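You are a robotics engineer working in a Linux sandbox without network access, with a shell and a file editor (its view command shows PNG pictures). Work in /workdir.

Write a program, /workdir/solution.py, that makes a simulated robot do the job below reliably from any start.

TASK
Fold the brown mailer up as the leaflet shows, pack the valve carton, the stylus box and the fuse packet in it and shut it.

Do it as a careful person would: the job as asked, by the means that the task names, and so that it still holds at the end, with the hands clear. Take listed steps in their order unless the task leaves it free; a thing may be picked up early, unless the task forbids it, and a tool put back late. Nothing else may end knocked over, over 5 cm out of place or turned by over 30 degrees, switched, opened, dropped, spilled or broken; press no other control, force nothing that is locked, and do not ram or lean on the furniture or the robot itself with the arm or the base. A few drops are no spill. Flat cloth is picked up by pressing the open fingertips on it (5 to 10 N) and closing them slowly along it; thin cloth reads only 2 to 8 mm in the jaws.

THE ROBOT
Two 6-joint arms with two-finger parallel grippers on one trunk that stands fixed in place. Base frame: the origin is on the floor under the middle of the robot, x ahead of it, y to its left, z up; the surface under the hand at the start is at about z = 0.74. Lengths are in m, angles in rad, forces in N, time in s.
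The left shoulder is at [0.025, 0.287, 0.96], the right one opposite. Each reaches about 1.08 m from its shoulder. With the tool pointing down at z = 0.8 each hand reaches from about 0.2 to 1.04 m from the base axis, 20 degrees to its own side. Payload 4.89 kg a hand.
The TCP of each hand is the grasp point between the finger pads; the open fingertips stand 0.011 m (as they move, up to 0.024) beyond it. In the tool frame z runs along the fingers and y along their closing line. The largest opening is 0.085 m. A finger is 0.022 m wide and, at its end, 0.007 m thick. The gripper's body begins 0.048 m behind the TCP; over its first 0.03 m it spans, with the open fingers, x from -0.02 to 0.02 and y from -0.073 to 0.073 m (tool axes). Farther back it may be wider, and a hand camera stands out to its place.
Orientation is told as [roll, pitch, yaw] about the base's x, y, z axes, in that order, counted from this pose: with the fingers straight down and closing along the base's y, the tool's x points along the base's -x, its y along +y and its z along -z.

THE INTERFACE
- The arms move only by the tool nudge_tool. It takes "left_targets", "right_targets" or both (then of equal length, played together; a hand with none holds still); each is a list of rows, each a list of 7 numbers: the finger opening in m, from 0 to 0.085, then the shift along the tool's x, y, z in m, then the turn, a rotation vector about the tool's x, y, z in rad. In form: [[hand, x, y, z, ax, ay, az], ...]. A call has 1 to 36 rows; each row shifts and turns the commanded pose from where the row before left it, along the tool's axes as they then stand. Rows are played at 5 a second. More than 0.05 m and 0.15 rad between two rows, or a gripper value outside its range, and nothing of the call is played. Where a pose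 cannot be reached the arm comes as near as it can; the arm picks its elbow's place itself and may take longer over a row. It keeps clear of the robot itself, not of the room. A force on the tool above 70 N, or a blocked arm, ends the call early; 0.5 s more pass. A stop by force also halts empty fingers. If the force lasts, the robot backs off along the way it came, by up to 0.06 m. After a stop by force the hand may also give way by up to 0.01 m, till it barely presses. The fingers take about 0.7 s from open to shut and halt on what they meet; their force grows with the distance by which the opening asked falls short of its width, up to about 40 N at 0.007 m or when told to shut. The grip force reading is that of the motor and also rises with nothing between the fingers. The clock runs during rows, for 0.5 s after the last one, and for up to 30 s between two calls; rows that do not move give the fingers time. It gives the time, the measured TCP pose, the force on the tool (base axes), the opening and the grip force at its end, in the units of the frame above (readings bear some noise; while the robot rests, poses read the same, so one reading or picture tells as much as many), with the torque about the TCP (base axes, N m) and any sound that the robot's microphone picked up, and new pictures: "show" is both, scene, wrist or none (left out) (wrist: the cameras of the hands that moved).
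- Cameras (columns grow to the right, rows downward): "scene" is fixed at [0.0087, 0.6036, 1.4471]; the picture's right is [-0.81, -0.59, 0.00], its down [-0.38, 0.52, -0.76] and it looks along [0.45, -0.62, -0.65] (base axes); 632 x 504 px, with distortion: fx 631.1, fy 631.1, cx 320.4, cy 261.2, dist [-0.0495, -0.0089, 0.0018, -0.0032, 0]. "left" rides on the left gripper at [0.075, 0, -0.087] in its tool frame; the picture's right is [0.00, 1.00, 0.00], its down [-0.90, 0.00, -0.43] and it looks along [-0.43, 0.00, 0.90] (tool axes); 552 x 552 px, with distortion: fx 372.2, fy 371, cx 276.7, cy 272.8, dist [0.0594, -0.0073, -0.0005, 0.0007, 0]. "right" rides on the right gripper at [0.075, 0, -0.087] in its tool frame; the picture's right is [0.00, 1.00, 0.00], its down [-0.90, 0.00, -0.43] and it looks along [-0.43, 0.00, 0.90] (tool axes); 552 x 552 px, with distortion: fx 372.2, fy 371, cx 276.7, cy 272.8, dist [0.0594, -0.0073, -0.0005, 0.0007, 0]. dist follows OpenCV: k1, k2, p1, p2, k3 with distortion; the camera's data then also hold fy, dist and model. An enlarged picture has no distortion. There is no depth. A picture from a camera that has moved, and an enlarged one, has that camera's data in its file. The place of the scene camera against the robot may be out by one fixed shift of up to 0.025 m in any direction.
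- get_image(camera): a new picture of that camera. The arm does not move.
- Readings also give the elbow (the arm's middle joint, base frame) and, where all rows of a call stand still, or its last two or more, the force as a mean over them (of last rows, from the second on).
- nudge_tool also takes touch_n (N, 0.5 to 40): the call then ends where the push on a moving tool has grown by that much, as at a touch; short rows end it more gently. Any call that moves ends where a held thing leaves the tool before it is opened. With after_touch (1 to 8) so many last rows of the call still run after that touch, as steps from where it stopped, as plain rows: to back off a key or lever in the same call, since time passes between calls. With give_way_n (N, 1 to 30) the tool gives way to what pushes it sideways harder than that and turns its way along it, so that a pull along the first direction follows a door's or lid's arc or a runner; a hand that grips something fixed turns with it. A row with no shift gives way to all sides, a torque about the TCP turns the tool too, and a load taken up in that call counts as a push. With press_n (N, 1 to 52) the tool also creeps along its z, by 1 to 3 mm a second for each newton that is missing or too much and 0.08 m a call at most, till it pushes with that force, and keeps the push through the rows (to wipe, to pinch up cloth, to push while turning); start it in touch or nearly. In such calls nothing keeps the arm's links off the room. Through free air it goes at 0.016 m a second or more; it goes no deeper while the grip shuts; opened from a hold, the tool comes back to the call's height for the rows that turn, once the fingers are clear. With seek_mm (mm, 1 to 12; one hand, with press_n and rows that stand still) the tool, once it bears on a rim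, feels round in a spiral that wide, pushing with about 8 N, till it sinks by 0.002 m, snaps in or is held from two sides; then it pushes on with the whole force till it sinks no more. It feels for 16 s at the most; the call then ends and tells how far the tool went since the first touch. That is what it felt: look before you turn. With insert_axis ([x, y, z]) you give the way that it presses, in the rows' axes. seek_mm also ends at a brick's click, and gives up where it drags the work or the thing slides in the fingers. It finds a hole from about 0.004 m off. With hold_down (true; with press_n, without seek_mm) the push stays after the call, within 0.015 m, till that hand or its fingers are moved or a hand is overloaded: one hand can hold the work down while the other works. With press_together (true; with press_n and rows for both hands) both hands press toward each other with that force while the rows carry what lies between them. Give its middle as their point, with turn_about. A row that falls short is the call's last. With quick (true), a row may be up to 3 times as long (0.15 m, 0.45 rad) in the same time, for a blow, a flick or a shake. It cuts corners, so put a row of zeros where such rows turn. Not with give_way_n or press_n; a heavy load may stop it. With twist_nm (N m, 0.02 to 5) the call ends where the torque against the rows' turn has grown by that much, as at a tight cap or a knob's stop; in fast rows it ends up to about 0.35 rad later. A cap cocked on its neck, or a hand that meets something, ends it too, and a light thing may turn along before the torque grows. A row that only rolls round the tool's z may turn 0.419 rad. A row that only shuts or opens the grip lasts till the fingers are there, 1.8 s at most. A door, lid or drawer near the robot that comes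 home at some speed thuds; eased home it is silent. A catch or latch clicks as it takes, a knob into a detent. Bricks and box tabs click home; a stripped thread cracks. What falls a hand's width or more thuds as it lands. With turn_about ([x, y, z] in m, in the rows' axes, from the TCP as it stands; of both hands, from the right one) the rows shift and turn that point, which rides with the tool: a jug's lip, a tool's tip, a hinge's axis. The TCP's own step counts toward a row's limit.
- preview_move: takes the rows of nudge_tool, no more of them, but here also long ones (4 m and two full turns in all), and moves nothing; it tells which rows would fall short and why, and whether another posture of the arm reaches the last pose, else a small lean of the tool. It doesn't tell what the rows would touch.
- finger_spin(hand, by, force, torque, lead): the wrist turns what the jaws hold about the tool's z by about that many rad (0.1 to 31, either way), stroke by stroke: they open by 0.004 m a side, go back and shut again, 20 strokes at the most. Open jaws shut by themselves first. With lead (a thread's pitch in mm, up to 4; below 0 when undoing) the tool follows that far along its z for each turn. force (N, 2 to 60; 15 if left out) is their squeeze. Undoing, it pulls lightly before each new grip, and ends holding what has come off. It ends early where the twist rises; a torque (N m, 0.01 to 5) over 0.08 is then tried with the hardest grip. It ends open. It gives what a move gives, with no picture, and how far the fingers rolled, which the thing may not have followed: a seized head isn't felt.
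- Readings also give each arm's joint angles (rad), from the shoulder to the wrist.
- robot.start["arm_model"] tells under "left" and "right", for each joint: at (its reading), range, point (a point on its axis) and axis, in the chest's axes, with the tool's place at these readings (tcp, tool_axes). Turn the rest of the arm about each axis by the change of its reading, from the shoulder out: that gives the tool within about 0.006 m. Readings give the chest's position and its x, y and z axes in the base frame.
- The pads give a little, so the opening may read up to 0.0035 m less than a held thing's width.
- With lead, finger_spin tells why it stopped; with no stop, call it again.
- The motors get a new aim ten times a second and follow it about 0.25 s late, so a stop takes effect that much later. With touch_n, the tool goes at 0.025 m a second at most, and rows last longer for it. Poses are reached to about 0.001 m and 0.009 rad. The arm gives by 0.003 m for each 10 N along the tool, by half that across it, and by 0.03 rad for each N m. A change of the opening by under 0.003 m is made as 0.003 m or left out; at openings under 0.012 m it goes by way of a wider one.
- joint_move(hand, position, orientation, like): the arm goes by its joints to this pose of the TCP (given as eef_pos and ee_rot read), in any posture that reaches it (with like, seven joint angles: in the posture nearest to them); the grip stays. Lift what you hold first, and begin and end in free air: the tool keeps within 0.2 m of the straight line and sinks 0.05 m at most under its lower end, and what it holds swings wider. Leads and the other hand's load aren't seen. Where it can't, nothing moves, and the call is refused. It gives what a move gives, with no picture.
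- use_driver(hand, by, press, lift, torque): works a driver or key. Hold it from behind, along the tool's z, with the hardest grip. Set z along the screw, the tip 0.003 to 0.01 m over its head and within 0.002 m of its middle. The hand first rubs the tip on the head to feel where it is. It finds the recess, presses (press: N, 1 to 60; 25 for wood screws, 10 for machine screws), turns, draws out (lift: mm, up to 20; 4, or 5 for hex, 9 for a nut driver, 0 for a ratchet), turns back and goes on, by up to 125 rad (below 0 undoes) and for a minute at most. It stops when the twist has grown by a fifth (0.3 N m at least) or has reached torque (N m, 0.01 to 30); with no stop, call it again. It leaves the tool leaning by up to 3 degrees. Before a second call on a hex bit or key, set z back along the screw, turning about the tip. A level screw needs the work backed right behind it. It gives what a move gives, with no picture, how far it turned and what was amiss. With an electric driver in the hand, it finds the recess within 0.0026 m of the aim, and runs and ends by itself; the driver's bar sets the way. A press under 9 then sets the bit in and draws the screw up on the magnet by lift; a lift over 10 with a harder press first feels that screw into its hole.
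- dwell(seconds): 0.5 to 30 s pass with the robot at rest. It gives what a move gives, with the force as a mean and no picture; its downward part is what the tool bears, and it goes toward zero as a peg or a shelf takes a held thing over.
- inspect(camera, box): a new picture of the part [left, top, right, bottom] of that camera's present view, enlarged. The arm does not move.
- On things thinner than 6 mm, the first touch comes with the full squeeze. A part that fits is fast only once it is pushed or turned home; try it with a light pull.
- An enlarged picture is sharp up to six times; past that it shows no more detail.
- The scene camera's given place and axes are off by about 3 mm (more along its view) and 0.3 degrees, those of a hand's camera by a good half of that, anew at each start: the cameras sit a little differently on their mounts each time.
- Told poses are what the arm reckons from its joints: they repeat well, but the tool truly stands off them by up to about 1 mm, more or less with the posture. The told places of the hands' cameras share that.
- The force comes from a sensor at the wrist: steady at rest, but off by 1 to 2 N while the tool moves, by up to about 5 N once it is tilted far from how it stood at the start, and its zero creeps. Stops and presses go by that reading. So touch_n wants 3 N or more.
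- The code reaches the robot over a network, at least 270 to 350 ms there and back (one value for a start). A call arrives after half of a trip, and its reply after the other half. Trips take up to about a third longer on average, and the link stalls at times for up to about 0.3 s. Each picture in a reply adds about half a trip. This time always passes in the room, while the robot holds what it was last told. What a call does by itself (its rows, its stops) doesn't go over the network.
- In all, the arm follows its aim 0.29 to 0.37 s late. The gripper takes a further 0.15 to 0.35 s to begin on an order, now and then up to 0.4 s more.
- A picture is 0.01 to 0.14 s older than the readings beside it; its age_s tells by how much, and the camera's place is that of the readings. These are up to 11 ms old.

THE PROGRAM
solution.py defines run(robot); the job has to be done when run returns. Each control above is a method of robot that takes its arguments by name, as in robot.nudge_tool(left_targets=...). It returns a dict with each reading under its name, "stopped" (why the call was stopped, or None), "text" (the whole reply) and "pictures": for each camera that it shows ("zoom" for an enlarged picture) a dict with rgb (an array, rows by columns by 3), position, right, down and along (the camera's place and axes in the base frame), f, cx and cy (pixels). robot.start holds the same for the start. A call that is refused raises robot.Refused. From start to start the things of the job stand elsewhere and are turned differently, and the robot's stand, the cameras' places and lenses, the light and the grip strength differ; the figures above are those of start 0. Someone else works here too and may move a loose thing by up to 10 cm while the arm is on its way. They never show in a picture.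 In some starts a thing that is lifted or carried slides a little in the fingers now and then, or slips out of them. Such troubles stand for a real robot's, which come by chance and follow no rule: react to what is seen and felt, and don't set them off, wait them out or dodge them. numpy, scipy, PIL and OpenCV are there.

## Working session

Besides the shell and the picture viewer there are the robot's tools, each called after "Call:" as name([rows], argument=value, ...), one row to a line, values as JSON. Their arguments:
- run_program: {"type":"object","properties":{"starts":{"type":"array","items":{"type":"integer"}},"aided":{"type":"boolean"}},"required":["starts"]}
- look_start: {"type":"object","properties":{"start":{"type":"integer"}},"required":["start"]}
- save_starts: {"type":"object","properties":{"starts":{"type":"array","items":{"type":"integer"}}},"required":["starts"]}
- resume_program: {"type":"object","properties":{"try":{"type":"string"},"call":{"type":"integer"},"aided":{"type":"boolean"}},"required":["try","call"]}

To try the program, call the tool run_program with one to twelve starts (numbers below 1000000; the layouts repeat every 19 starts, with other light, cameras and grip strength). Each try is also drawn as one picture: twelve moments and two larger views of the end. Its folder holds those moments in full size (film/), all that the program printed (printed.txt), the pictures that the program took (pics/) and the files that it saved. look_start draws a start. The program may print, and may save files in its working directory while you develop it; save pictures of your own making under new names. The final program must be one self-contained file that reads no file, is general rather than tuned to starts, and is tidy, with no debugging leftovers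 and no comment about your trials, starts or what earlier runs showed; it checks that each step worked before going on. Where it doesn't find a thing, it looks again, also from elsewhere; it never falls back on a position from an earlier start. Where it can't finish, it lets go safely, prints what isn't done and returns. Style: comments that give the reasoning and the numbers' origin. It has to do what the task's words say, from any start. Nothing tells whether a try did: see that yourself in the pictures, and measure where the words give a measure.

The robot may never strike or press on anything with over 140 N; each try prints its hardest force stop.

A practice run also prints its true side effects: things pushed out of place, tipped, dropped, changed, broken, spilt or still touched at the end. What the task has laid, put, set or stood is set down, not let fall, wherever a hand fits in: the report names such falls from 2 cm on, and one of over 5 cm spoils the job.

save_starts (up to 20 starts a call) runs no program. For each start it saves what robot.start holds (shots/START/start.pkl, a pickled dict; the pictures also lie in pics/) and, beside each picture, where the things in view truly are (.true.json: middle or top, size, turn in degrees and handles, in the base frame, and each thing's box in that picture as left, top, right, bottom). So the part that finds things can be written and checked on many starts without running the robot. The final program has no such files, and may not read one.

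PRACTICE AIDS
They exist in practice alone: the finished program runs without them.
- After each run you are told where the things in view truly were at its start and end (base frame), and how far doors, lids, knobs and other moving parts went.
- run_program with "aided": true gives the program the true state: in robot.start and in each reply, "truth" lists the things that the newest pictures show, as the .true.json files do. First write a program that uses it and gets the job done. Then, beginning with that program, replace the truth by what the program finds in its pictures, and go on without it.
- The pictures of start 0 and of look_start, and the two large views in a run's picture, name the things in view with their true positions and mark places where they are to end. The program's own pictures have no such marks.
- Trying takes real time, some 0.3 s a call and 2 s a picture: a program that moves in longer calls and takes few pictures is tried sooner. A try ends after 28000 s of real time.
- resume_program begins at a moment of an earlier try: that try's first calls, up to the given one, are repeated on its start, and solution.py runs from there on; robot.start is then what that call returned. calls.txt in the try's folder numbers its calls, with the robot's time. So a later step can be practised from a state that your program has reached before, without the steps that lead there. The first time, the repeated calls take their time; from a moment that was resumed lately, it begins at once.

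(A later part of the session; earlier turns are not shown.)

```bash
cd /workdir; cat dev/n_moves.py
```

```text
TIP = np.array([(x, y, 0.0) for x in (-11, 11) for y in (-7, 7)] + [(x, y, -6.0) for x in (-8, 8) for y in (-12, 12)])
FINGER = np.array([(0, 0, 0), (0, 7, 0), (0, 12, -6)], float)


def against(S, P, n, cam, lean):
    """Shut fingertips bearing on the plane through P with outward normal n."""
    R = attitude(cam + 180, lean)
    corners = TIP[:4 if abs(R[:, 0] @ n) > 0.95 else 8] @ R.T
    return S.tool(P - (corners @ n).min() * n, cam, lean)


def land(g, h, at, over, clear=27):
    """Feels down from this clear height to where at(0) would touch; gives how much higher it was met."""
    g.over(h, at(clear), over, at(clear))
    dz = g.touch(h, at(-5)) - 5.3
    if not -4.5 < dz < 5:
        raise Stuck(f'met a surface {dz:.0f} mm off its height')
    return dz


def preload(g, h, at, newton):
    """Pushes the fingertips on an edge; at(mm) is the pose that far into it. Gives the depth that yields this force."""
    free, depth = g.force(h), newton / 2.2
    g.go(h, at(-5), *[at(depth - 1)] * 3, step=4)
    felt = (free - g.force(h)) @ unit(at(1).p - at(0).p)
    depth += np.clip((newton - felt) / 2.2 - 1, -3, 3)
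    g.go(h, *[at(depth)] * 2)
    return depth


def holding(S, place, z):
    if place == 'flat floor':
        return S.tool([10, 0, T + z], 180, (-25, 0), 50, at=(11, 0, 0))
    if place == 'side panel':
        return S.tool([-172, 0, T + z], 180, (-15, 0), 50, at=(11, 0, 0))
    if place == 'front of floor':
        return S.tool([-30, -22, T + z], 180, (-37, 0), at=(11, 0, 0))
    if place == 'floor':
        return against(S, np.array([-20, 1, T + z]), EZ, -132, (-10, -6))
    return S.tool([-89.5, -18, 60.5 + z], 180, (-15, 0), 36, at=(-3.5, 0, 0))


def drag(g, frames, corners):
    """Each hand stands in one of the corners between an ear and a side panel; the card goes where they go."""
    cam = -90 if abs(wrap(frames[0].yaw + wrap(frames[-1].yaw - frames[0].yaw) / 2 + 90)) < 90 else 90

    def at(h, F, z, play=3):
        return Frame(*F.pt([*np.multiply(corners[h], (138.3 + play, 64.5 + play)), 0])[:2], F.yaw + cam + 90).tool([0, 0, z])
    dz = {h: land(g, h, lambda z: at(h, frames[0], z, 9), 110) + 0.5 for h in HANDS}
    g.play({h: [at(h, frames[0], dz[h], 9)] + [at(h, F, dz[h]) for F in frames + frames[-1:]]
            + [at(h, frames[-1], z, 9) for z in (1, 10, 40, 80)] for h in HANDS})


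def lift_lid(g, S, seen):
    h = S.near

    def at(t, out, dz=0):
        edge = on({'back wall': t, 'lid': min(10, t * 0.7)}, 'lid', 73, 222, -T / 2)
        return S.tool(edge + EX * out + EZ * dz, -90, (np.interp(t, [0, 12, 50], [3.5, 12, 25]), 0), 50, at=(0, -25, 0))
    t0 = max(0, (seen['back wall'] + 0.66 * seen['lid']) / 1.46)
    t0, dz = (0, land(g, h, lambda z: at(0, 7, z), 120)) if t0 < 1.5 else (t0, 0)
    if t0:
        g.over(h, at(t0, 25), 150)
    g.go(h, at(t0, 6, dz), *[at(t0, -4.5, dz)] * 2, step=4)
    g.go(h, *[at(t, -4.5 - min(t, 25) * 0.08, dz) for t in (2, 5, 9, 14, 20, 27, 34, 41, 48, 55, 62, 70) if t > t0])
    g.go(h, at(60, -5), at(50, -4), at(42, -3), at(36, 0), at(32, 10), at(32, 80), step=20)


def swing_lid(g, S, seen):
    h = S.near

    def at(t, lid=8, out=0):
        lean = np.interp(t, [40, 80, 120], [25, 5, 0])
        point = on({'back wall': t, 'lid': lid}, 'lid', 96, 200, -T / 2)
        slope = np.array([0, *cs(max(t + lid, 90 - lean))])
        return S.tool(point - 20 * slope + EY * out, 0, (0, lean), 50, at=(0, -25, 0))
    t0 = seen['back wall'] + 0.6 * seen['lid'] - 4
    g.over(h, at(t0, 0, 20).moved(S.M @ [70, 0, 20]), 200, at(t0, 0, 20), at(t0, 0))
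    g.go(h, *map(at, np.arange(t0, 139, 7)[1:]), at(139), at(139))
    g.go(h, *map(at, np.arange(132, 55, -8)), at(58).moved(S.M @ [70, 0, 0]))


def back_push(S, t, out=0):
    a = {'back wall': t}
    lean = (np.interp(t, [120, 160], [48, 35]), np.interp(t, [50, 80, 110], [38, 18, 0]))
    return against(S, on(a, 'back wall', 58, 98, -T / 2 - out), facing(a, 'back wall'), -90, lean)


def bend_back(g, S, seen, peak, dwell):
    h, aside = S.near, S.M @ [110, 0, 20]
    at = lambda t, out=0: back_push(S, t, out)
    t0 = min(seen['back wall'] - 6, 72)
    g.over(h, at(t0, 10).moved(aside), 170)
    g.go(h, at(t0, 10), step=25)
    g.go(h, *map(at, np.arange(t0, peak, 7)), at(peak), at(peak))
    g.wait(dwell)
    g.go(h, *map(at, np.arange(peak, t0, -6)), at(t0, 5), at(t0, 5).moved(aside))


def prise_front(g, S, seen):
    h = S.near

    def at(t, depth, dz, out=0):
        edge = on({'front wall': t}, 'front wall', -22, -109.7 + depth, -T / 2)
        return against(S, edge + [0, -out, dz], -EY, -90, (5, -2))
    g.go(h, S.tool([110, -120, 150]))
    t0 = seen['front wall'] * (seen['front wall'] > 3)
    dz = land(g, h, lambda z: at(0, -7, z), 80)
    depth = preload(g, h, lambda mm: at(t0, mm, dz), 16)
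    g.go(h, *[at(t, depth, dz) for t in np.linspace(t0, 55, 12)[1:]])
    g.go(h, at(55, 0, dz + 10, 10), at(55, 0, dz + 5, 40), step=10)
    g.go(h, S.tool([110, -120, 110]))


def front_push(S, t, x, out=0):
    a, lean = {'front wall': t}, (15, -np.interp(t, [30, 80, 120], [15, 8, 5]))
    if t < 90 + lean[1]:
        R = attitude(90, lean)
        P, n = on(a, 'front wall', x, -109.7, -T / 2) + R[:, 2] * np.interp(t, [15, 30], [8, 14]), R[:, 0]
    else:
        P, n = on(a, 'front wall', x, -97.7, -T / 2), facing(a, 'front wall')
    return against(S, P - EY * out, n, -90, lean)


def bend_front(g, S, seen, peak, dwell, x):
    h = S.near
    at = lambda t, out=0: front_push(S, t, x, out)
    t0 = np.clip(seen['front wall'] - 4, 20, 70)
    g.go(h, S.tool([110, -120, 150]))
    g.over(h, at(t0, 20), 90, at(t0))
    g.go(h, *map(at, np.arange(t0, peak, 6)), at(peak), at(peak))
    g.wait(dwell)
    g.go(h, *map(at, np.arange(peak, 70, -7)), at(70, 20), at(70, 20).moved(EZ * 50), S.tool([110, -120, 110]))


def fold_ear(g, S, end, seen, dwell):
    h, name, ky = S.near, f'right {end} ear', 1 if end == 'back' else -1
    cam, lean_x, lean_y = {'back': ([0, -30, -60, -90, -105, -105], [32, 32, 30, 25, 18, 15], [15, 5, -5, -12, -18, -25]),
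                           'front': ([-75, -90, -90, -90, -90, -80], [22, 20, 18, 16, 16, 20], [-6, -8, -5, -3, -3, 4])}[end]

    def at(t):
        a = {end + ' wall': seen[end + ' wall'] - 2, name: t}
        f = lambda values: np.interp(t, [-30, 10, 35, 60, 95, 160], values)
        return against(S, on(a, name, 119, ky * 66.5, -T / 2), facing(a, name), f(cam), (f(lean_x), f(lean_y)))
    g.over(h, at(-42).moved(S.M @ [70, 0, 10]), 170, at(-42).moved(S.M @ [20, 0, 3]), at(-42))
    g.go(h, *map(at, np.linspace(-42, 164, 21)[1:]), at(164))
    g.wait(dwell)
    g.go(h, *map(at, np.linspace(164, 75, 9)[1:]), at(75).moved(S.M @ [70, 0, 0]))


def lift_side(g, S, seen):
    h = S.near
    at = lambda x, z, lean=0, up=0: S.tool([x, 0, z], 0, (lean, 0), at=(-11, 0, -up))
    dz = land(g, h, lambda z: at(219, z), 100)
    g.go(h, at(218, dz), *[at(209, dz)] * 2, step=4)
    g.go(h, *[at(209 - z * z / 155, z + dz) for z in (4, 9, 15, 22, 28, 33, 33)])
    g.go(h, *[at(209 - z * z / 155 + out, z + dz) for z, out in ((27, 0), (21, 0.5), (15, 1), (11, 2), (8, 4), (6, 8))], at(220, 3), at(220, dz))

    def arc(t, r, lean):
        c, s = cs(t)
        return at(88.2 + r * c, r * s + dz, lean, 10)
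    g.go(h, *[arc(*p) for p in ((4.8, 122, 0), (4.8, 120.5, 0), (8, 120, 3), (12, 120, 12), (16, 119.5, 22), (21, 119, 32), (28, 118, 40),
                                (35, 116, 45), (42, 114, 45), (50, 112, 45), (60, 112, 45), (70, 112, 45), (80, 112, 45), (80, 112, 45))])
    g.go(h, *[arc(t, 112, 45) for t in (70, 60, 50, 40, 30)], arc(28, 150, 45), step=20)


def roll_side(g, S, seen):
    h = S.near

    def at(outer, top, inner, s, lean, outside=None):
        a = {'right outer wall': outer, 'right wall top': top, 'right inner wall': inner}
        profile = FINGER @ attitude(90, (lean, 0)).T
        P = on(a, 'right inner wall', 153.2 + s, 0, -T / 2) - profile[np.argmin(profile @ facing(a, 'right inner wall'))]
        w = 60 if outside is None else (outside - P[0]) / cs(lean)[0]
        return S.tool(P, -90, (lean, -8), w, at=(0, w / 2, 0))
    g.over(h, at(30, 0, 0, 46, 20).moved(S.M @ [50, 0, 0]), 150, at(35, 0, 0, 46, 20))
    g.go(h, *[at(*p) for p in ((50, 3, 3, 46, 20), (70, 5, 5, 46, 15), (90, 7, 6, 48, 10), (92, 15, 12, 50, 10), (92, 35, 13, 50, 10))], step=8)
    for p in ((92, 60, 13, 50, 10), (91, 80, 13, 46, 10), (90, 96, 14, 42, 10), (90, 98, 30, 42, 8, 91), (90, 98, 45, 42, 5, 91),
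              (90, 95, 62, 42, 3, 91), (90, 86, 82, 42, 0, 90.5), (90, 82, 94, 42, 0, 90), (90, 86, 96, 42, 0, 89.5)):
        g.go(h, at(*p), at(*p), step=8)
    pinch = lambda z, w: S.tool([85, 0, z], -90, (0, -8), w)
    for z in (17, 14):
        g.go(h, *[pinch(z, 7)] * 3, step=8)
    g.go(h, *[pinch(14, 30)] * 3, pinch(120, 30))


def seat(g, S):
    at = lambda z: S.tool([85, -5, z], -90, (0, -6))
    g.over(S.near, at(72), 110, at(72))
    height = 54 + g.touch(S.near, at(54), 22)
    g.go(S.near, at(70), at(110))
    return height


def fold_flap(g, S, seen):
    h = S.near

    def at(t, w, out=0):
        a = {'back wall': seen['back wall'], 'lid': seen['lid'], 'tuck flap': t}
        return S.tool(on(a, 'tuck flap', 47 + out, 245.2), 90 + sum(a.values()), (90, 0)).moved(w=w)
    t0 = seen['tuck flap']
    g.over(h, at(t0, 60, 60), 180)
    g.go(h, *[at(t0, 60)] * 2, step=20)
    g.go(h, *[at(t0, 0)] * 6)
    g.go(h, *[at(t, 0) for t in np.r_[np.arange(t0, 105, 6), 105, 105]])
    g.go(h, *[at(t, 0) for t in np.linspace(105, 60, 7)])
    g.go(h, *[at(60, 30)] * 4, at(60, 30, 60))


def fold_wing(g, S, dwell):
    h = S.near

    def at(t):
        f = lambda values: np.interp(t, [0, 30, 90, 130, 170], values)
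        a = {'back wall': f([87, 90, 88, 84, 81]), 'lid': f([0, 8, 0, -3, -6]), 'right lid wing': t}
        return against(S, on(a, 'right lid wing', 113, 157.7, -T / 2), facing(a, 'right lid wing'),
                       f([180, 180, 165, 145, 130]), (f([55, 55, 55, 50, 42]), f([5, 0, -18, -38, -50])))
    g.over(h, at(-30).moved(S.M @ [50, 0, 20]), 170, at(-30).moved(S.M @ [25, 0, 5]), at(-30))
    g.go(h, *map(at, np.linspace(-30, 165, 25)[1:]), at(165))
    g.wait(dwell)
    g.go(h, *map(at, np.linspace(165, 75, 10)[1:]), at(75).moved(S.M @ [45, 0, 10]))


def tuck_flap(g, S, seen):
    h, w = S.near, 50

    def at(lid, flap, s, out=0):
        a = {'back wall': 90, 'lid': lid, 'tuck flap': flap}
        off_lid = s * cs(flap)[1] + T / 2 * (1 - cs(flap)[0])
        lean = (6, min(15, 90 - lid - np.degrees(np.arcsin(off_lid / w))))
        profile = FINGER @ attitude(180, lean).T
        P = on(a, 'tuck flap', 22, 209.2 + s, -T / 2 - out) - profile[np.argmin(profile @ facing(a, 'tuck flap'))]
        return S.tool(P, 0, lean, w, at=(0, w / 2, 0))
    lid, flap = seen['lid'] + seen['back wall'] - 90, min(seen['tuck flap'], 70)
    bent = np.clip(lid + 2, 33, 50)
    g.over(h, at(lid, flap - 5, 44, 12), 250)
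    g.go(h, *[at(lid + (bent - lid) * u, *p) for u, p in ((0, (flap, 44)), (0.2, (76, 43)), (0.5, (88, 38)), (0.8, (101, 33)), (1, (113, 30)))], step=6)
    g.go(h, *[at(*p) for p in ((bent, 114, 30), (45 + bent / 10, 114, 30), (55, 114, 30), (59, 113, 30), (63, 111, 30), (67, 107, 29))], step=4)
    press_lid(g, S, 67)


def press_lid(g, S, start, dwell=15):
    h, w = S.near, 50

    def at(lid, out=0):
        y = np.interp(lid - start, [0, 6, 14], [160, 175, 184])
        return S.tool(on({'back wall': 90, 'lid': lid}, 'lid', 22, y, -T / 2 - out), 0, (6, np.interp(lid, [67, 80], [-12, 3])), w, at=(0, -w / 2, 0))
    g.go(h, *map(at, np.r_[np.arange(start, 92, 3), 92, 94, 94]), step=5)
    g.wait(dwell)
    g.go(h, at(85), at(85).moved(EZ * 60), step=8)
```

```bash
cd /workdir; cat dev/n_geo.py dev/n_see.py
```

```text
import re

import cv2
import numpy as np
from scipy.optimize import least_squares
from scipy.spatial.transform import Rotation as Rot

EX, EY, EZ = np.eye(3)
R0 = np.diag([-1.0, 1.0, -1.0])
HANDS = ('left', 'right')
TABLE = 740.0
T = 2.7


class Failed(Exception):
    """A step that cannot be finished; the text says which."""


def rot(axis, deg):
    return Rot.from_rotvec(np.radians(deg) * np.asarray(axis, float)).as_matrix()


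def cs(deg):
    return np.cos(np.radians(deg)), np.sin(np.radians(deg))


def wrap(deg, period=360):
    return (deg + period / 2) % period - period / 2


def unit(v):
    return v / np.maximum(np.linalg.norm(v, axis=-1, keepdims=True), 1e-9)


def dot(a, b):
    return (a * b).sum(-1)


def reach(w):
    y = 37 - (85 - w) / 2
    return 11 + np.sqrt(57.5 ** 2 - y * y) - 44


def attitude(twist, lean):
    return Rot.from_rotvec([-lean[1], lean[0], 0], degrees=True).as_matrix() @ rot(EZ, twist) @ R0


def twist_lean(R):
    up = -R[:, 2]
    lean = unit(up[:2]) * np.degrees(np.arctan2(np.hypot(*up[:2]), up[2]))
    spin = Rot.from_rotvec([lean[1], -lean[0], 0], degrees=True).as_matrix() @ R @ R0
    return np.degrees(np.arctan2(spin[1, 0], spin[0, 0])), lean


class Pose:
    def __init__(self, p, R, w):
        self.p, self.R, self.w = np.asarray(p, float), R, w

    def moved(self, d=0, w=None):
        return Pose(self.p + d, self.R, self.w if w is None else w)

    @property
    def tips(self):
        return self.p + self.R[:, 2] * reach(self.w)


class Frame:
    def __init__(self, x, y, yaw, k=1):
        self.o, self.yaw, self.k = np.array([x, y, TABLE], float), yaw, k
        self.M = rot(EZ, yaw) @ np.diag([k, 1.0, 1.0])
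        self.near, self.far = ('right', 'left')[::k]

    def side(self, k):
        return Frame(*self.o[:2], self.yaw, k)

    def pt(self, p):
        return self.o + np.asarray(p, float) @ self.M.T

    def inv(self, P):
        return (np.asarray(P) - self.o) @ self.M

    def tool(self, p, cam=-90, lean=(0, 0), w=0.0, at=(0, 0, 0)):
        R = attitude(cam + 180, lean)
        tcp = np.asarray(p, float) - R @ (np.asarray(at, float) + [0, 0, reach(w)])
        return Pose(self.pt(tcp), self.M @ R @ np.diag([1.0, self.k, 1.0]), w)

    def gaze(self, p, cam=-90, lean=(0, 0), away=320):
        return self.tool(p, cam, lean, 85, at=(-23, 0, away))


def mirrored(outline, kx, ky=1):
    return [(kx * x, ky * y) for x, y in outline]


def whole(half):
    return half + mirrored(half, -1)[::-1]


EAR = [(85, 55), (127.3, 55), (131.3, 59.3), (131.3, 92.3), (106, 106), (85, 107.5)]
WING = [(77, 112), (85, 112.7), (93, 116), (101, 121.5), (110, 131), (118, 141), (126, 153.5), (126, 185), (77, 203.3)]
PANELS = {
    'floor': (None, None, None, whole([(88.2, -51.5), (88.2, 51.5)])),
    'front wall': ('floor', (0, -51.5), -EX, whole([(85, -109.7), (85, -51.5)])),
    'back wall': ('floor', (0, 51.5), EX, whole([(85, 51.5), (85, 109.7)])),
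    'lid': ('back wall', (0, 109.7), EX, whole([(77, 109.7), (77, 209.2)])),
    'tuck flap': ('lid', (0, 209.2), EX, whole([(73, 209.2), (73, 240), (71.3, 248.4), (66.5, 255.5), (59.4, 260.3), (51, 262)])),
}
for side_, k_ in (('left', -1), ('right', 1)):
    for name_, parent_, x_, outline_ in (
            ('front ear', 'front wall', 85, mirrored(EAR, 1, -1)),
            ('back ear', 'back wall', 85, EAR),
            ('outer wall', 'floor', 88.2, [(88.2, -53.5), (146.4, -53.5), (146.4, 53.5), (88.2, 53.5)]),
            ('wall top', side_ + ' outer wall', 146.4, [(146.4, -49.8), (153.2, -49.5), (153.2, 49.5), (146.4, 49.8)]),
            ('inner wall', side_ + ' wall top', 153.2, [(153.2, -49.5), (209, -46.4), (209, 46.4), (153.2, 49.5)]),
            ('lid wing', 'lid', 77, WING)):
        PANELS[f'{side_} {name_}'] = (parent_, (k_ * x_, 0), -k_ * EY, mirrored(outline_, k_))
CREASES = list(PANELS)[1:]


def placed(angles):
    out = {'floor': (np.eye(3), EZ * T / 2)}
    for name in CREASES:
        parent, point, axis, _ = PANELS[name]
        (Rp, tp), R, p = out[parent], rot(axis, angles.get(name, 0.0)), np.array([*point, 0.0])
        out[name] = (Rp @ R, tp + Rp @ (p - R @ p))
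    return out


def on(angles, name, x, y, z=0.0):
    R, t = placed(angles)[name]
    return R @ np.array([x, y, z], float) + t


def facing(angles, name):
    return -placed(angles)[name][0][:, 2]


class View:
    """A hand camera's picture without its distortion."""

    def __init__(self, pic, hand):
        self.hand = hand
        self.K = np.array([[pic['f'], 0, pic['cx']], [0, pic['fy'], pic['cy']], [0, 0, 1]])
        self.told = np.array(pic['position']) * 1000, np.array([pic['right'], pic['down'], pic['along']])
        self.rgb = cv2.GaussianBlur(cv2.undistort(np.float32(pic['rgb']), self.K, np.array(pic['dist'])), (0, 0), 0.7)
        r, g, b = np.moveaxis(self.rgb + 2, -1, 0)
        warm = np.log(r / g) + 0.3 * np.clip((r - 215) / 35, 0, 1)
        card = np.clip((warm - 0.05) / 0.08, 0, 1) * np.clip((np.log(r / b) - 0.1) / 0.08, 0, 1) * np.clip((r - 28) / 8, 0, 1)
        table = np.clip((0.1 - warm) / 0.06, 0, 1) * np.clip((np.log(g / b) - 0.04) / 0.06, 0, 1) * np.clip((g - 28) / 8, 0, 1)
        self.kind = np.dstack([card, table]).astype(np.float32)
        self.mount(np.zeros(6))

    def mount(self, error):
        eye, axes = self.told
        self.eye, self.axes = eye + error[:3] @ axes, rot(error[3:], 1).T @ axes
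        return self

    def without(self, hand):
        """Blanks out the other hand: balls along its axis, from the fingers to the wrist."""
        for back, radius in ((-10, 20), (20, 35), (70, 66), (120, 55), (170, 50), (220, 55), (270, 65)):
            ball = hand.p - hand.R[:, 2] * back
            depth = (ball - self.eye) @ self.axes[2]
            if depth > 2 * radius:
                cv2.circle(self.kind, np.int32(self.project(ball)).tolist(), int(radius * self.K[0, 0] / depth), (0, 0), -1)
        return self

    def project(self, P):
        q = (P - self.eye) @ self.axes.T @ self.K.T
        return q[..., :2] / np.maximum(q[..., 2:], 1)

    def ground(self, px, z=TABLE):
        ray = np.concatenate([px, np.ones_like(px[..., :1])], -1) @ np.linalg.inv(self.K).T @ self.axes
        return self.eye + ray * (z - self.eye[2]) / np.minimum(ray[..., 2:], -0.05)


def sample(image, px):
    return cv2.remap(image, np.float32(px), None, cv2.INTER_LINEAR)


def outline_points():
    """Points every 5 mm round each panel, and each panel's bounding planes."""
    points, planes = [], []
    for i, (_, _, _, outline) in enumerate(PANELS.values()):
        V = np.c_[outline, np.zeros(len(outline))]
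        planes.append([(*EZ, T / 2), (*-EZ, T / 2)])
        for a, b in zip(V, np.roll(V, -1, 0)):
            out = unit(np.cross(b - a, EZ))
            out *= np.sign(out @ (a - V.mean(0)))
            planes[-1].append((*out, out @ a))
            n = round(np.linalg.norm(b - a) / 5)
            points += [(i, *(a + (b - a) * (j + 0.5) / n), *out) for j in range(n)]
    points = np.array(points)
    return points[:, 0].astype(int), points[:, 1:4], points[:, 4:], [np.array(p) for p in planes]


PANEL_OF, EDGE_AT, EDGE_OUT, PLANES = outline_points()
CARRIES = np.eye(len(PANELS), dtype=bool)
for i_, name_ in enumerate(CREASES, 1):
    CARRIES[:, i_] |= CARRIES[:, list(PANELS).index(PANELS[name_][0])]


def edges(view, F, angles):
    """The card's edges that this view should show."""
    parts = [(F.M @ R, F.pt(t)) for R, t in placed(angles).values()]
    R, t = (np.array(v)[PANEL_OF] for v in zip(*parts))
    P, out = np.einsum('nij,nj->ni', R, EDGE_AT) + t, np.einsum('nij,nj->ni', R, EDGE_OUT)
    face = R[:, :, 2] * np.sign(dot(R[:, :, 2], view.eye - P))[:, None]
    P = P + face * T / 2
    ray = P - view.eye
    across = unit(np.cross(np.cross(out, face), ray))
    across *= np.sign(dot(across, out))[:, None]
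    length = np.linalg.norm(ray, axis=1)
    rays = unit(ray + across * length[:, None] * np.array([0.008, -0.002])[:, None, None])
    hit = np.full((2, len(P)), np.inf)
    for i, ((Ri, ti), planes) in enumerate(zip(parts, PLANES)):
        rate = rays @ Ri @ planes[:, :3].T + 1e-12
        at = (planes[:, 3] - planes[:, :3] @ ((view.eye - ti) @ Ri)) / rate
        enter, leave = np.where(rate < 0, at, 0).max(-1), np.where(rate > 0, at, np.inf).min(-1)
        hit = np.where((enter < leave) & (PANEL_OF != i), np.minimum(hit, enter), hit)
    px = view.project(P)
    sight = ray / length[:, None]
    oblique = (np.abs(dot(np.cross(out, face), sight)) < 0.97) & ((dot(face, sight) < -0.06) | (dot(out, sight) < -0.5))
    keep = (hit[0] > length + 10) & (hit[1] > length - 10) & oblique & (np.abs(px - 275.5) < 268).all(1)
    step = view.project(P + across) - px
    along = unit(view.project(P + np.cross(out, face)) - px)
    normal = along[:, ::-1] * [1, -1]
    normal *= np.sign(dot(normal, step))[:, None]
    gain = across * dot(normal, step)[:, None]
    return P[keep], px[keep], normal[keep], gain[keep], np.isinf(hit[0])[keep], PANEL_OF[keep], parts


def match(view, px, normal, skyline, span):
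    """How far (px) along its normal each edge is really seen, whether it is, and whether it could be."""
    u = np.arange(-span - 3, span + 4.0)
    at = px[:, None] + normal[:, None] * u[:, None]
    rgb, kind = sample(view.rgb, at), sample(view.kind, at)
    contrast = np.abs(rgb[:, 2:] - rgb[:, :-2]).sum(-1) / np.sqrt(rgb[:, 1:-1].sum(-1) + 30)
    beyond = np.where(skyline[:, None], kind[:, 6:, 1], kind[:, 6:, 0])
    peak = contrast[:, 2:-2]
    crest = (peak >= contrast[:, 1:-3]) & (peak >= contrast[:, 3:-1])
    score = crest * np.minimum(peak, 5) * kind[:, :-6, 0] * beyond * (1 - 0.5 * (u[3:-3] / span) ** 2)
    j, n = score.argmax(1), np.arange(len(px))
    a, b, c = (contrast[n, j + d] for d in (1, 2, 3))
    shift = u[j + 3] + np.clip(0.5 * (c - a) / np.maximum(2 * b - a - c, 1e-6), -0.5, 0.5)
    clear = np.minimum(kind[:, span].sum(1), kind[:, span + 6].sum(1)) > 0.6
    return shift, score[n, j] > np.where(skyline, 0.5, 1.0), clear


class Shape:
    """Where the mailer lies and how far each crease is folded."""

    def __init__(self, F, angles):
        self.F, self.angles = F, {name: angles.get(name, 0.0) for name in CREASES}

    def __getitem__(self, name):
        return self.angles[name]


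def refine(views, guess, slack, spans=(12, 12, 8, 5, 3, 3, 2), error=None):
    """Gauss-Newton on the edges. slack: how far (deg) each crease may be from the guess."""
    start = np.r_[guess.F.o[:2], guess.F.yaw, [guess[n] for n in CREASES], np.zeros(6)]
    sigma = np.r_[20, 20, 10, [slack.get(n, 0.3) for n in CREASES], np.full(6, 1e-4) if error is None else error]
    s = start.copy()
    for span in spans:
        shape = Shape(Frame(*s[:3]), dict(zip(CREASES, s[3:])))
        H, b = np.diag(sigma ** -2), (start - s) / sigma ** 2
        shape.found, shape.missed = np.zeros((2, len(PANELS)))
        for view in views:
            if error is not None:
                view.mount(s[-6:])
            P, px, normal, gain, skyline, panel, parts = edges(view, shape.F, shape.angles)
            if not len(P):
                continue
            shift, found, clear = match(view, px, normal, skyline, span)
            turn = lambda axis, point: np.radians(dot(gain, np.cross(axis, P - point)))
            J = [gain[:, 0], gain[:, 1], turn(EZ, shape.F.o)]
            for i, name in enumerate(CREASES, 1):
                (R, t), (_, point, axis, _) = parts[i], PANELS[name]
                J.append(turn(R @ axis, R @ [*point, 0] + t) * CARRIES[i, panel])
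            J = np.array(J + [-gain @ a for a in view.axes] + [-turn(a, view.eye) for a in view.axes])
            weight = found * np.where(skyline, 1, 0.3) / (1 + (shift / (0.35 * span)) ** 2)
            H, b = H + J * weight @ J.T, b + J @ (weight * shift)
            np.add.at(shape.found, panel, found)
            np.add.at(shape.missed, panel, clear & ~found)
        s += np.linalg.solve(H, b)
    shape.F, shape.angles, shape.error = Frame(*s[:3]), dict(zip(CREASES, s[3:])), s[-6:]
    shape.score = shape.found.sum() - shape.missed.sum()
    shape.sound = shape.found.sum() > max(70, 2.5 * shape.missed.sum())
    return shape


def search(views, guess, span, turn):
    """The shift (up to span) and turn of this shape that best puts card inside its outline and table outside."""
    steps = np.arange(-span, span + 1, 10)
    shifts = np.stack(np.meshgrid(steps, steps, 0), -1).reshape(-1, 1, 3)
    best = (-np.inf, guess.F)
    for yaw in guess.F.yaw + np.arange(-turn, turn + 1, 5):
        F, total = Frame(*guess.F.o[:2], yaw), np.zeros(len(shifts))
        for view in views:
            P, _, _, gain, skyline, _, _ = edges(view, F, guess.angles)
            P, out = P[skyline][::3], 9 * unit(gain[skyline][::3])
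            if len(P):
                inside, outside = (sample(view.kind, view.project(P + d + shifts)) for d in (-out, out))
                total += (inside[..., 0] * outside[..., 1]).sum(1)
        best = max(best, (total.max(), Frame(*(F.o + shifts[total.argmax(), 0])[:2], yaw)), key=lambda c: c[0])
    return Shape(best[1], guess.angles)
```

```bash
cd /workdir; cat dev/n_things.py dev/n_rig.py dev/n_hook.py dev/n_dbg.py dev/nmk.py dev/sum.py
```

```text
SIZES = {'valve carton': (72, 24, 24), 'stylus box': (52, 36, 18), 'fuse packet': (46, 38, 17)}
CUBE = np.array([(x, y, z) for x in (-0.5, 0.5) for y in (-0.5, 0.5) for z in (0, 1)])
COMPASS = np.array(cs(np.arange(0, 360, 15)))


class Item:
    def __init__(self, x, y, yaw, size):
        self.at, self.yaw, self.size = np.array([x, y]), wrap(yaw, 180), size

    def frame(self):
        """Its long side lies along this frame's Y, as it will in the mailer."""
        return Frame(*self.at, self.yaw - 90)


def tint(view, name):
    r, g, b = np.log(np.moveaxis(view.rgb + 4, -1, 0))
    if name == 'stylus box':
        return (b - g > 0.04) & (b - r > 0.15)
    if name == 'fuse packet':
        return (r - g > 0.25) & (r - g > 2 * (g - b))
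    return (g - b - 1.2 * (r - g) > 0.38) & (r - g > -0.02)


def cover(view, shape):
    """The pixels that the mailer covers."""
    mask = np.zeros(view.rgb.shape[:2], np.uint8)
    for name, (R, t) in placed(shape.angles).items():
        corners = np.array([(x, y, z) for x, y in PANELS[name][3] for z in (-T, T)]) @ R.T + t
        cv2.fillConvexPoly(mask, cv2.convexHull(np.int32(view.project(shape.F.pt(corners)).round())), 1)
    return cv2.dilate(mask, np.ones((7, 7))) > 0


def spot_item(views, name, shape):
    """The box of this size and colour that best explains a patch lying on the table, or None."""
    a, b, c = SIZES[name]
    best, least = None, 2.2
    for view in views:
        seed = tint(view, name)
        mask = (seed | (view.kind[..., 0] > 0.5)) & ~cover(view, shape) if name == 'valve carton' else seed
        mask = cv2.morphologyEx(np.uint8(mask), cv2.MORPH_CLOSE, np.ones((3, 3)))
        mask = cv2.morphologyEx(mask, cv2.MORPH_OPEN, np.ones((3, 3)))
        _, labels, stats, middles = cv2.connectedComponentsWithStats(mask)
        for i in np.flatnonzero(stats[1:, 4] > 200) + 1:
            patch, middle = labels == i, view.ground(middles[i], TABLE + c / 2)
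            scale = (middle - view.eye) @ view.axes[2] / view.K[0, 0]
            if not 0.5 * b * c < stats[i, 4] * scale ** 2 < 3 * a * b or seed[patch].mean() < 0.1:
                continue
            ring = cv2.dilate(np.uint8(patch), np.ones((13, 13))) > cv2.dilate(np.uint8(patch), np.ones((7, 7)))
            if view.kind[ring, 1].mean() < 0.35:
                continue
            extent = (np.argwhere(patch)[:, ::-1] @ COMPASS).max(0)
            for size, doubt in (((a, b, c), 0), ((a, c, b), 0.6), ((b, c, a), 0.6)):
                def misfit(s):
                    gap = (view.project(Frame(*s).pt(CUBE * size)) @ COMPASS).max(0) - extent
                    return (gap - np.clip(gap.mean(), -1.5, 1.5)) * scale
                for yaw in (0, 60, 120):
                    fit = least_squares(misfit, [*middle[:2], yaw], diff_step=1e-4, max_nfev=30)
                    error = np.sqrt(np.mean(fit.fun ** 2)) + doubt
                    if error < least:
                        best, least = Item(*fit.x, size), error
    if best: best.error = least
    return best


GRID = np.stack(np.meshgrid(np.arange(100, 1100, 5), np.arange(-700, 700, 5), TABLE, indexing='ij'), -1)[:, :, 0]


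def map_room(views, blank, items):
    """How far each grid point is from anything but bare table, the blank and the items; and the leaflet's points."""
    green, paper = np.zeros((2, *GRID.shape[:2]), bool)
    for view in views:
        r, g, b = np.moveaxis(sample(view.rgb, view.project(GRID)), -1, 0)
        known = sample(np.uint8(cover(view, blank)), view.project(GRID)) > 0
        green |= known | (g > r) & (g > 1.1 * b) & (r < 230) & (g > 35)
        paper |= (r >= g) & (r > 130)
    for item in items:
        green |= np.linalg.norm(GRID[..., :2] - item.at, axis=-1) < 55
    paper = cv2.morphologyEx(np.uint8(paper & ~green), cv2.MORPH_CLOSE, np.ones((3, 3)))
    paper = cv2.morphologyEx(paper, cv2.MORPH_OPEN, np.ones((5, 5)))
    ahead = (GRID[..., 0] > blank.F.o[0] + 100) & (np.abs(GRID[..., 1]) < 420)
    _, labels, stats, _ = cv2.connectedComponentsWithStats(paper * np.uint8(ahead))
    leaflet = np.isin(labels, np.flatnonzero(stats[1:, 4] > 400) + 1)
    green = cv2.morphologyEx(np.uint8(green), cv2.MORPH_CLOSE, np.ones((5, 5))) & ~leaflet
    return 5 * cv2.distanceTransform(np.pad(green, 1), cv2.DIST_L2, 5)[1:-1, 1:-1], GRID[leaflet]


def spot_packed(view, name, F):
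    """The middle (mailer frame) of this item's colour within the walls, or None."""
    q = F.inv(view.ground(np.argwhere(tint(view, name))[:, ::-1].astype(float), TABLE + T + 0.8 * SIZES[name][2]))
    q = q[(np.abs(q[:, 0]) < 78) & (np.abs(q[:, 1]) < 50)]
    return np.median(q[:, :2], axis=0) if len(q) > 250 else None


class Stuck(Exception):
    """A move that met something unexpected, or missed what it should have met."""


class Rig:
    def __init__(self, robot):
        self.robot, self.last = robot, robot.start
        self.cmd = {h: self.pose(h) for h in HANDS}
        self.trail = {h: [] for h in HANDS}

    def width(self, h):
        return self.last[h + '_width'] * 1000

    def pose(self, h):
        R = Rot.from_euler('xyz', self.last[h + '_ee_rot']).as_matrix() @ R0
        return Pose(np.array(self.last[h + '_eef_pos']) * 1000, R, float(np.clip(self.width(h), 0, 85)))

    def force(self, h):
        return np.array(self.last.get(h + '_mean force', self.last[h + '_ft_force']))

    def resync(self, h):
        self.cmd[h] = self.pose(h).moved(w=self.cmd[h].w)

    def path(self, h, poses, step=45, turn=8):
        out, a = [], self.cmd[h]
        for b in poses:
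            (ta, la), (tb, lb) = twist_lean(a.R), twist_lean(b.R)
            swing = np.hypot(tb - ta, np.linalg.norm(lb - la))
            n = int(max(1, np.ceil(np.linalg.norm(b.p - a.p) / step), np.ceil(swing / turn)))
            for u in np.arange(1, n + 1) / n:
                out.append(Pose(a.p + (b.p - a.p) * u, attitude(ta + (tb - ta) * u, la + (lb - la) * u), b.w))
            a = b
        return out

    def rows(self, h, path):
        rows, a = [], self.cmd[h]
        for b in path:
            turn = Rot.from_matrix(a.R.T @ b.R).as_rotvec()
            rows.append([float(v) for v in (b.w / 1000, *(a.R.T @ (b.p - a.p) / 1000), *turn)])
            a = b
        return rows

    def play(self, paths, carrying=False, roughly=False, show='none', **options):
        """Plays the hands' paths together. True if a touch that was asked for ended them."""
        n = max(map(len, paths.values()))
        paths = {h: p + p[-1:] * (n - len(p)) for h, p in paths.items()}
        for i in range(0, n, 36):
            self.last = self.robot.nudge_tool(**{h + '_targets': self.rows(h, p[i:i + 36]) for h, p in paths.items()},
                                              show=show if i + 36 >= n else 'none', **options)
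            stop = self.last['stopped']
            row = re.search(r'row (\d+)', stop or '')
            done = min(n, i + (36 if not stop else int(row[1]) - 1 if row else 0))
            short = False
            for h, p in paths.items():
                self.trail[h] += p[i:done]
                self.cmd[h] = p[min(done, n - 1) if stop else done - 1]
                beyond = h + ' hand out of reach' in self.last['text']
                short |= beyond and np.linalg.norm(self.pose(h).p - self.cmd[h].p) > 5
                if stop or beyond or 'press_n' in options:
                    self.resync(h)
            if short and not stop and not roughly:
                raise Stuck('a place is out of reach')
            if stop and 'left the tool' in stop and not carrying:
                rest = {h: self.path(h, p[done:done + 1]) + p[done + 1:] for h, p in paths.items()}
                return self.play(rest, carrying, roughly, show, **options)
            if stop and ('touch_n' not in options or 'left the tool' in stop):
                raise Stuck(stop)
            if stop:
                return True
        return False

    def go(self, h, *poses, step=45, turn=8, **options):
        return self.play({h: self.path(h, poses, step, turn)}, **options)

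    def raised(self, pose, z):
        return pose.moved(EZ * max(0, TABLE + z - pose.tips[2]))

    def over(self, h, pose, z, *then, **options):
        """Up till the tips are z over the table, across, and down to the pose."""
        return self.go(h, self.raised(self.cmd[h], z), self.raised(pose, z), pose, *then, **options)

    def touch(self, h, pose, newton=5, **options):
        """Goes toward the pose till something is felt; gives the height that was left."""
        self.go(h, pose, step=2, touch_n=newton, **options)
        return self.pose(h).p[2] - pose.p[2]

    def press(self, h, newton, path=None, **options):
        a = self.cmd[h]
        self.play({h: path or [a] * 6}, press_n=newton, insert_axis=[float(v) for v in a.R.T @ -EZ], **options)

    def let_go(self, h):
        self.resync(h)
        a = self.cmd[h].moved(w=min(85, self.cmd[h].w + 10 * (self.cmd[h].w > 0)))
        self.play({h: [a.moved(EZ * z) for z in (0, 10, 20, 25, 25)]}, roughly=True)
        self.resync(h)

    def back_out(self, h):
        """The way that the hand came in is the one way known to be open."""
        try:
            if self.trail[h]:
                self.go(h, *self.trail[h][::-1], roughly=True)
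        except Stuck:
            self.let_go(h)

    def wait(self, seconds):
        for left in range(seconds, 0, -30):
            self.last = self.robot.dwell(seconds=min(left, 30))


import base64, traceback
class Spy:
    def __init__(self, robot):
        self.r, self.start, self.Refused = robot, robot.start, robot.Refused
        self.truth, self.seen, self.n, self.t = {}, {}, N0, 0
        self.note(robot.start)
    def note(self, r):
        if r.get('truth'):
            self.seen = {t['name']: t for t in r['truth']}; self.truth.update(self.seen)
        self.t = r.get('time_s', self.t)
        return r
    def dwell(self, **k):
        self.n += 1
        return self.note(self.r.dwell(**k))
    def nudge_tool(self, **k):
        self.n += 1
        r = self.note(self.r.nudge_tool(**k))
        hs = [h for h in HANDS if h + '_targets' in k]
        if r['stopped'] and 'touch_n' not in k and 'left the tool' not in r['stopped']: say('STOP', r['stopped'][:110]); open(f'stop_{self.n}.txt', 'w').write(r['text'])
        if r['stopped'] and 'left the tool' in r['stopped']: say('  (left tool)', hs)
        if 'out of reach' in r['text']: say('REACH', hs, np.round(r[hs[0] + '_eef_pos'], 2), re.findall(r'\(row.*', r['text'])[0][:90] if '(row' in r['text'] else '')
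        for l in r['text'].split('\n'):
            if 'sound' in l.lower() or 'click' in l or 'thud' in l: say('  SOUND', l[:70])
        if self.truth and JOB and JOB[0].shape:
            F = JOB[0].shape.F; a = {short(n[13:]): t['now'] for n, t in self.seen.items() if 'now' in t}
            with open('trace.txt', 'a') as f:
                f.write(f"[{self.n}] {CUR[0]} {hs[0][0]} {np.round(F.inv(np.array(r[hs[0] + '_eef_pos']) * 1000)).astype(int)} F{np.round(np.array(r[hs[0] + '_ft_force']) @ F.M).astype(int)} w{r[hs[0] + '_width'] * 1000:.0f} "
                        + ' '.join(f'{k}={v:.0f}' for k, v in sorted(a.items()) if abs(v) > 1.5) + ' |' + off(JOB[0].shape, true_shape(self.truth, self.seen)) + '\n')
        return r
SPY, JOB, CUR, LOG = [], [], [''], []
def say(*a):
    with open('log.txt', 'a') as f: print(f'[{SPY[0].n}]', *a, file=f)
def named(f):
    def w(*a, **k):
        if f.__name__ not in ('land', 'preload') or CUR[0] == '-': CUR[0] = f.__name__
        try:
            r = f(*a, **k)
        except Stuck as e:
            say('STUCK', f.__name__, str(e)[:50]); raise
        if f.__name__ in ('seat', 'preload'): say(' ', f.__name__, round(r, 1), np.round(a[0].force(a[1]) @ JOB[0].shape.F.M) if f.__name__ == 'preload' else '')
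        return r
    return w
for _n in 'land preload drag lift_lid swing_lid bend_back prise_front bend_front fold_ear lift_side roll_side seat fold_flap fold_wing tuck_flap press_lid'.split():
    globals()[_n] = named(globals()[_n])
_fit = Job.fit
def fit(self, views, guesses):
    prior = (self.shape.F, dict(self.shape.angles))
    s = _fit(self, views, guesses); sp = SPY[0]
    tr = true_shape(sp.truth, sp.seen) if sp.truth else None
    LOG.append(dict(n=sp.n, cur=CUR[0], prior=((*prior[0].o[:2], prior[0].yaw), prior[1]), guesses=list(guesses), slack=dict(self.slack), views=[(v.pic, v.hand, self.error[v.hand]) for v in views],
                    true=tr and ((*tr.F.o[:2], tr.F.yaw), tr.angles), fresh=[n[13:] for n in sp.seen], fit=((*s.F.o[:2], s.F.yaw), s.angles)))
    key = {n for g in guesses for n in g}; txt = ''
    for n in CREASES:
        t = tr[n] if tr and 'brown mailer ' + n in sp.seen else None
        if n in key or (t is not None and abs(t - s[n]) > 4) or (n in ('back wall', 'front wall') and abs(s[n] - prior[1][n]) > 2.5):
            txt += f' {short(n)}={s[n]:.0f}' + (f'({t:.0f})' if t is not None else '')
    mv = prior[0].inv(s.F.o)
    say(f"{CUR[0]:11s} {views[0].hand[0]} {'err ' + off(s, tr) if tr else ''} {s.found.sum():.0f}/{s.missed.sum():.0f}{'' if s.sound else ' UNSOUND'}{txt}"
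        + (f' moved {mv[0]:.0f},{mv[1]:.0f},{wrap(s.F.yaw - prior[0].yaw):.0f}' if np.hypot(*mv[:2]) > 3.5 or abs(wrap(s.F.yaw - prior[0].yaw)) > 1.2 else ''))
    CUR[0] = '-'
    return s
Job.fit = fit
_vi = View.__init__
def vi(self, pic, hand):
    _vi(self, pic, hand); self.pic = {**pic, 'rgb': cv2.imencode('.png', pic['rgb'])[1]}
View.__init__ = vi
_spot = spot_item
def spot_item(views, name, shape):
    it = _spot(views, name, shape); t = SPY[0].seen.get(name)
    if not it or it.error > 1.5 or it.size != SIZES[name] or (t and np.linalg.norm(it.at - np.array(t['centre'][:2]) * 1000) > 4):
        say('  spot', name[:5], it and (np.round(it.at), round(it.yaw), it.size, round(it.error, 1)), t and (t['centre'], t['yaw'], t['tilt']))
    return it
_packed = spot_packed
def spot_packed(view, name, F):
    q = _packed(view, name, F); t = SPY[0].seen.get(name)
    say('  packed', name[:5], None if q is None else np.round(q), t and (np.round(F.inv(np.array(t['centre']) * 1000)), round(wrap(t['yaw'] - F.yaw - 90, 180)), t['tilt']))
    return q
_carry = Job.carry
def carry(self, *a):
    try: _carry(self, *a)
    except Stuck as e: say('CARRY', e); raise
Job.carry = carry

def run(robot):
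    SPY.append(Spy(robot)); job = Job(SPY[0]); JOB.append(job)
    stages = STAGES
    if STATE:
        st = pickle.loads(base64.b64decode(STATE))
        job.shape = Shape(Frame(*st['F']), st['angles']); job.slack, job.error, job.holder = st['slack'], st['error'], st['holder']
        job.items = {n: Item(*v) for n, v in st['items'].items()}
        job.g.cmd = {h: Pose(*v) for h, v in st['cmd'].items()}; SPY[0].truth.update(st['truth'])
        stages = STAGES[STAGES.index(st['stage']):]
    try:
        for stage in stages:
            if job.shape:
                pickle.dump(dict(stage=stage, n=SPY[0].n, F=(*job.shape.F.o[:2], job.shape.F.yaw), angles=job.shape.angles, slack=job.slack, error=job.error, holder=job.holder,
                                 items={n: (*i.at, i.yaw, i.size) for n, i in job.items.items()}, cmd={h: (p.p, p.R, p.w) for h, p in job.g.cmd.items()}, truth=SPY[0].truth), open(f'state_{stage}.pkl', 'wb'))
            say('==', stage, f't={SPY[0].t:.0f}', job.shape and np.round([*job.shape.F.o[:2], job.shape.F.yaw]))
            getattr(job, stage)()
            if stage == UNTIL: break
        print('done', SPY[0].n); say('DONE')
    except (Failed, Stuck) as why:
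        print('Not done:', SPY[0].n, why); say('FAILED', why)
    except Exception:
        print(traceback.format_exc()[-700:])
    pickle.dump(LOG, open('fits.pkl', 'wb'))
    job.clear()

import pickle
PIV = {'front wall': (0, -51.5), 'back wall': (0, 51.5), 'lid': (0, 109.7), 'tuck flap': (0, 209.2)}
for side, k in (('left', -1), ('right', 1)):
    PIV.update({side + ' front ear': (85 * k, -81.3), side + ' back ear': (85 * k, 81.3), side + ' outer wall': (88.2 * k, 0), side + ' wall top': (146.4 * k, 0),
                side + ' inner wall': (153.2 * k, 0), side + ' lid wing': (77 * k, 157.8)})
SH = {'left': 'L', 'right': 'R', 'front': 'f', 'back': 'b', 'outer': 'out', 'inner': 'in', 'wall': '', 'top': 'top', 'ear': 'e', 'lid': 'lid', 'wing': 'w', 'tuck': 'tuck', 'flap': ''}
short = lambda n: ''.join(SH[w] for w in n.split()).replace('lidw', 'w')

def true_shape(truth, seen):
    ang = {n[13:]: t['now'] for n, t in truth.items() if 'now' in t}
    m = seen.get('brown mailer') or truth['brown mailer']
    A, B = [np.zeros(2)], [np.array(m['centre'][:2]) * 1000]
    for n, t in seen.items():
        if 'now' in t:
            par = PANELS[n[13:]][0]; chain = True
            while par != 'floor':
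                chain &= 'brown mailer ' + par in seen or abs(ang.get(par, 0)) < 0.3
                par = PANELS[par][0]
            if chain:
                A.append(on(ang, n[13:], *PIV[n[13:]])[:2]); B.append(np.array(t['pivot'][:2]) * 1000)
    A, B = np.array(A), np.array(B)
    a, b = A - A.mean(0), B - B.mean(0)
    yaw = np.degrees(np.arctan2((a[:, 0] * b[:, 1] - a[:, 1] * b[:, 0]).sum(), (a * b).sum())) if len(A) > 3 else m['yaw']
    o = B.mean(0) - rot(EZ, yaw)[:2, :2] @ A.mean(0)
    return Shape(Frame(*o, yaw), ang)

def off(shape, true):
    d = true.F.inv(shape.F.o)
    return f'{d[0]:+.1f},{d[1]:+.1f},{wrap(shape.F.yaw - true.F.yaw):+.1f}'

def draw(view, shape, s=2, span=2):
    im = cv2.resize(view.rgb[..., ::-1], None, fx=s, fy=s, interpolation=cv2.INTER_CUBIC).clip(0, 255).astype(np.uint8)
    P, px, normal, gain, sky, panel, _ = edges(view, shape.F, shape.angles)
    shift, found, clear = match(view, px, normal, sky, span)
    for p, k, f, c in zip(px, sky, found, clear):
        cv2.circle(im, tuple(int(v * 16) for v in (p + 0.5) * s - 0.5), 24, ((255, 0, 0) if k else (255, 255, 0)) if f else (0, 0, 255) if c else (255, 0, 255), -1, cv2.LINE_AA, 4)
    return im

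def load(run):
    L = pickle.load(open(f'/workdir/runs/{run}/fits.pkl', 'rb'))
    for e in L:
        e['mk'] = lambda e=e: [View({**p, 'rgb': cv2.imdecode(p['rgb'], 1)}, h).mount(err) for p, h, err in e['views']]
    return L
"""nmk.py [clean] [until=STAGE] [from=runs/NNN/state_X.pkl]"""
import sys,base64,pickle,py_compile
a=dict(x.split('=') if '=' in x else (x,1) for x in sys.argv[1:])
src=''.join(open(f'/workdir/dev/n_{n}.py').read() for n in 'geo see things rig moves job'.split())
if 'clean' not in a:
    st=open(a['from'],'rb').read() if 'from' in a else None
    n=pickle.loads(st)['n'] if st else 0
    if st: print('resume at call',n)
    src+=open('/workdir/dev/n_dbg.py').read()+f"\nSTATE={st and base64.b64encode(st)!r}\nN0={n}\nUNTIL={a.get('until')!r}\n"+open('/workdir/dev/n_hook.py').read()
open('/workdir/solution.py','w').write(src); py_compile.compile('/workdir/solution.py',doraise=True)
"""sum.py runs/NNN_*: anomalies and key results of debug runs."""
import sys,re,numpy as np
for d in sys.argv[1:]:
    print('##',d); res=[]; err={'l':[],'r':[]}; worst=0
    for l in open(d+'/log.txt'):
        l=l.rstrip(); n=l.split(']')[0][1:]
        m=re.match(r'\[\d+\] (\S*) +([lr]) (?:err (\S+) )?(\d+)/(\d+)(.*)',l)
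        if m:
            cur,h,e,f,ms,rest=m.groups(); worst=max(worst,int(ms)/max(int(f),1))
            if e:
                e=np.array(e.split(','),float); err[h].append(e)
                if np.abs(e[:2]).max()>3.3 or abs(e[2])>1.2: print('  ',l[:130])
            if 'UNSOUND' in rest: print('  ',l[:130])
            key={'lift_lid':'b','swing_lid':'b','bend_back':'b','prise_front':'f','bend_front':'f','fold_ear':'[LR][bf]e','lift_side':'[LR]out','seat':'[LR]out','fold_flap':'tuck','fold_wing':'[LR]w','press_lid':'lid','tuck_flap':'lid','roll_side':'[LR]out'}.get(cur)
            mv=re.search(r'moved (\S+)',rest)
            if key:
                c=[x for x in rest.split() if re.match(key+'=',x) and (cur not in('fold_ear','fold_wing','seat','lift_side') or x[0]==h.upper())]
                res.append(cur[:4]+':'+'/'.join(c)+(f' mv{mv[1]}' if mv else ''))
            elif cur=='drag': res.append('drag'+(f' mv{mv[1]}' if mv else ''))
            elif mv and max(abs(float(v)) for v in mv[1].split(','))>5: res.append(f'[{n}]MOVED{mv[1]}')
        elif '==' in l: res.append('|'+n+(' '+' '.join(l.split('[')[-1].replace('.','').replace(']','').split()) if 'raise' in l or 'fill' in l else ''))
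        elif 'preload' in l and 'STUCK' not in l or ' seat ' in l: res.append(l.split()[1][:2]+l.split()[2])
        elif 'click' in l: res.append('click')
        elif 'packed' in l: res.append(re.sub(r'array|[\[\]\(\)]|\.|packed',' ',l.split(']',1)[1]).replace(' ,',',').replace('  ',' ').replace('  ',' ').replace(', ',',').replace('  ',' '))
        elif 'left tool' in l: pass
        else: print('  ',l[:150])
    print(' '.join(res))
    print('  err',{h:(np.round(np.median(v,0),1).tolist()) for h,v in err.items() if v},'miss',round(worst,2))
```

```bash
cd /workdir; python dev/nmk.py; nproc; ls runs | tail -5
```

```text
2
047_start21
048_start21
049_start21
050_start21
051_start21
```

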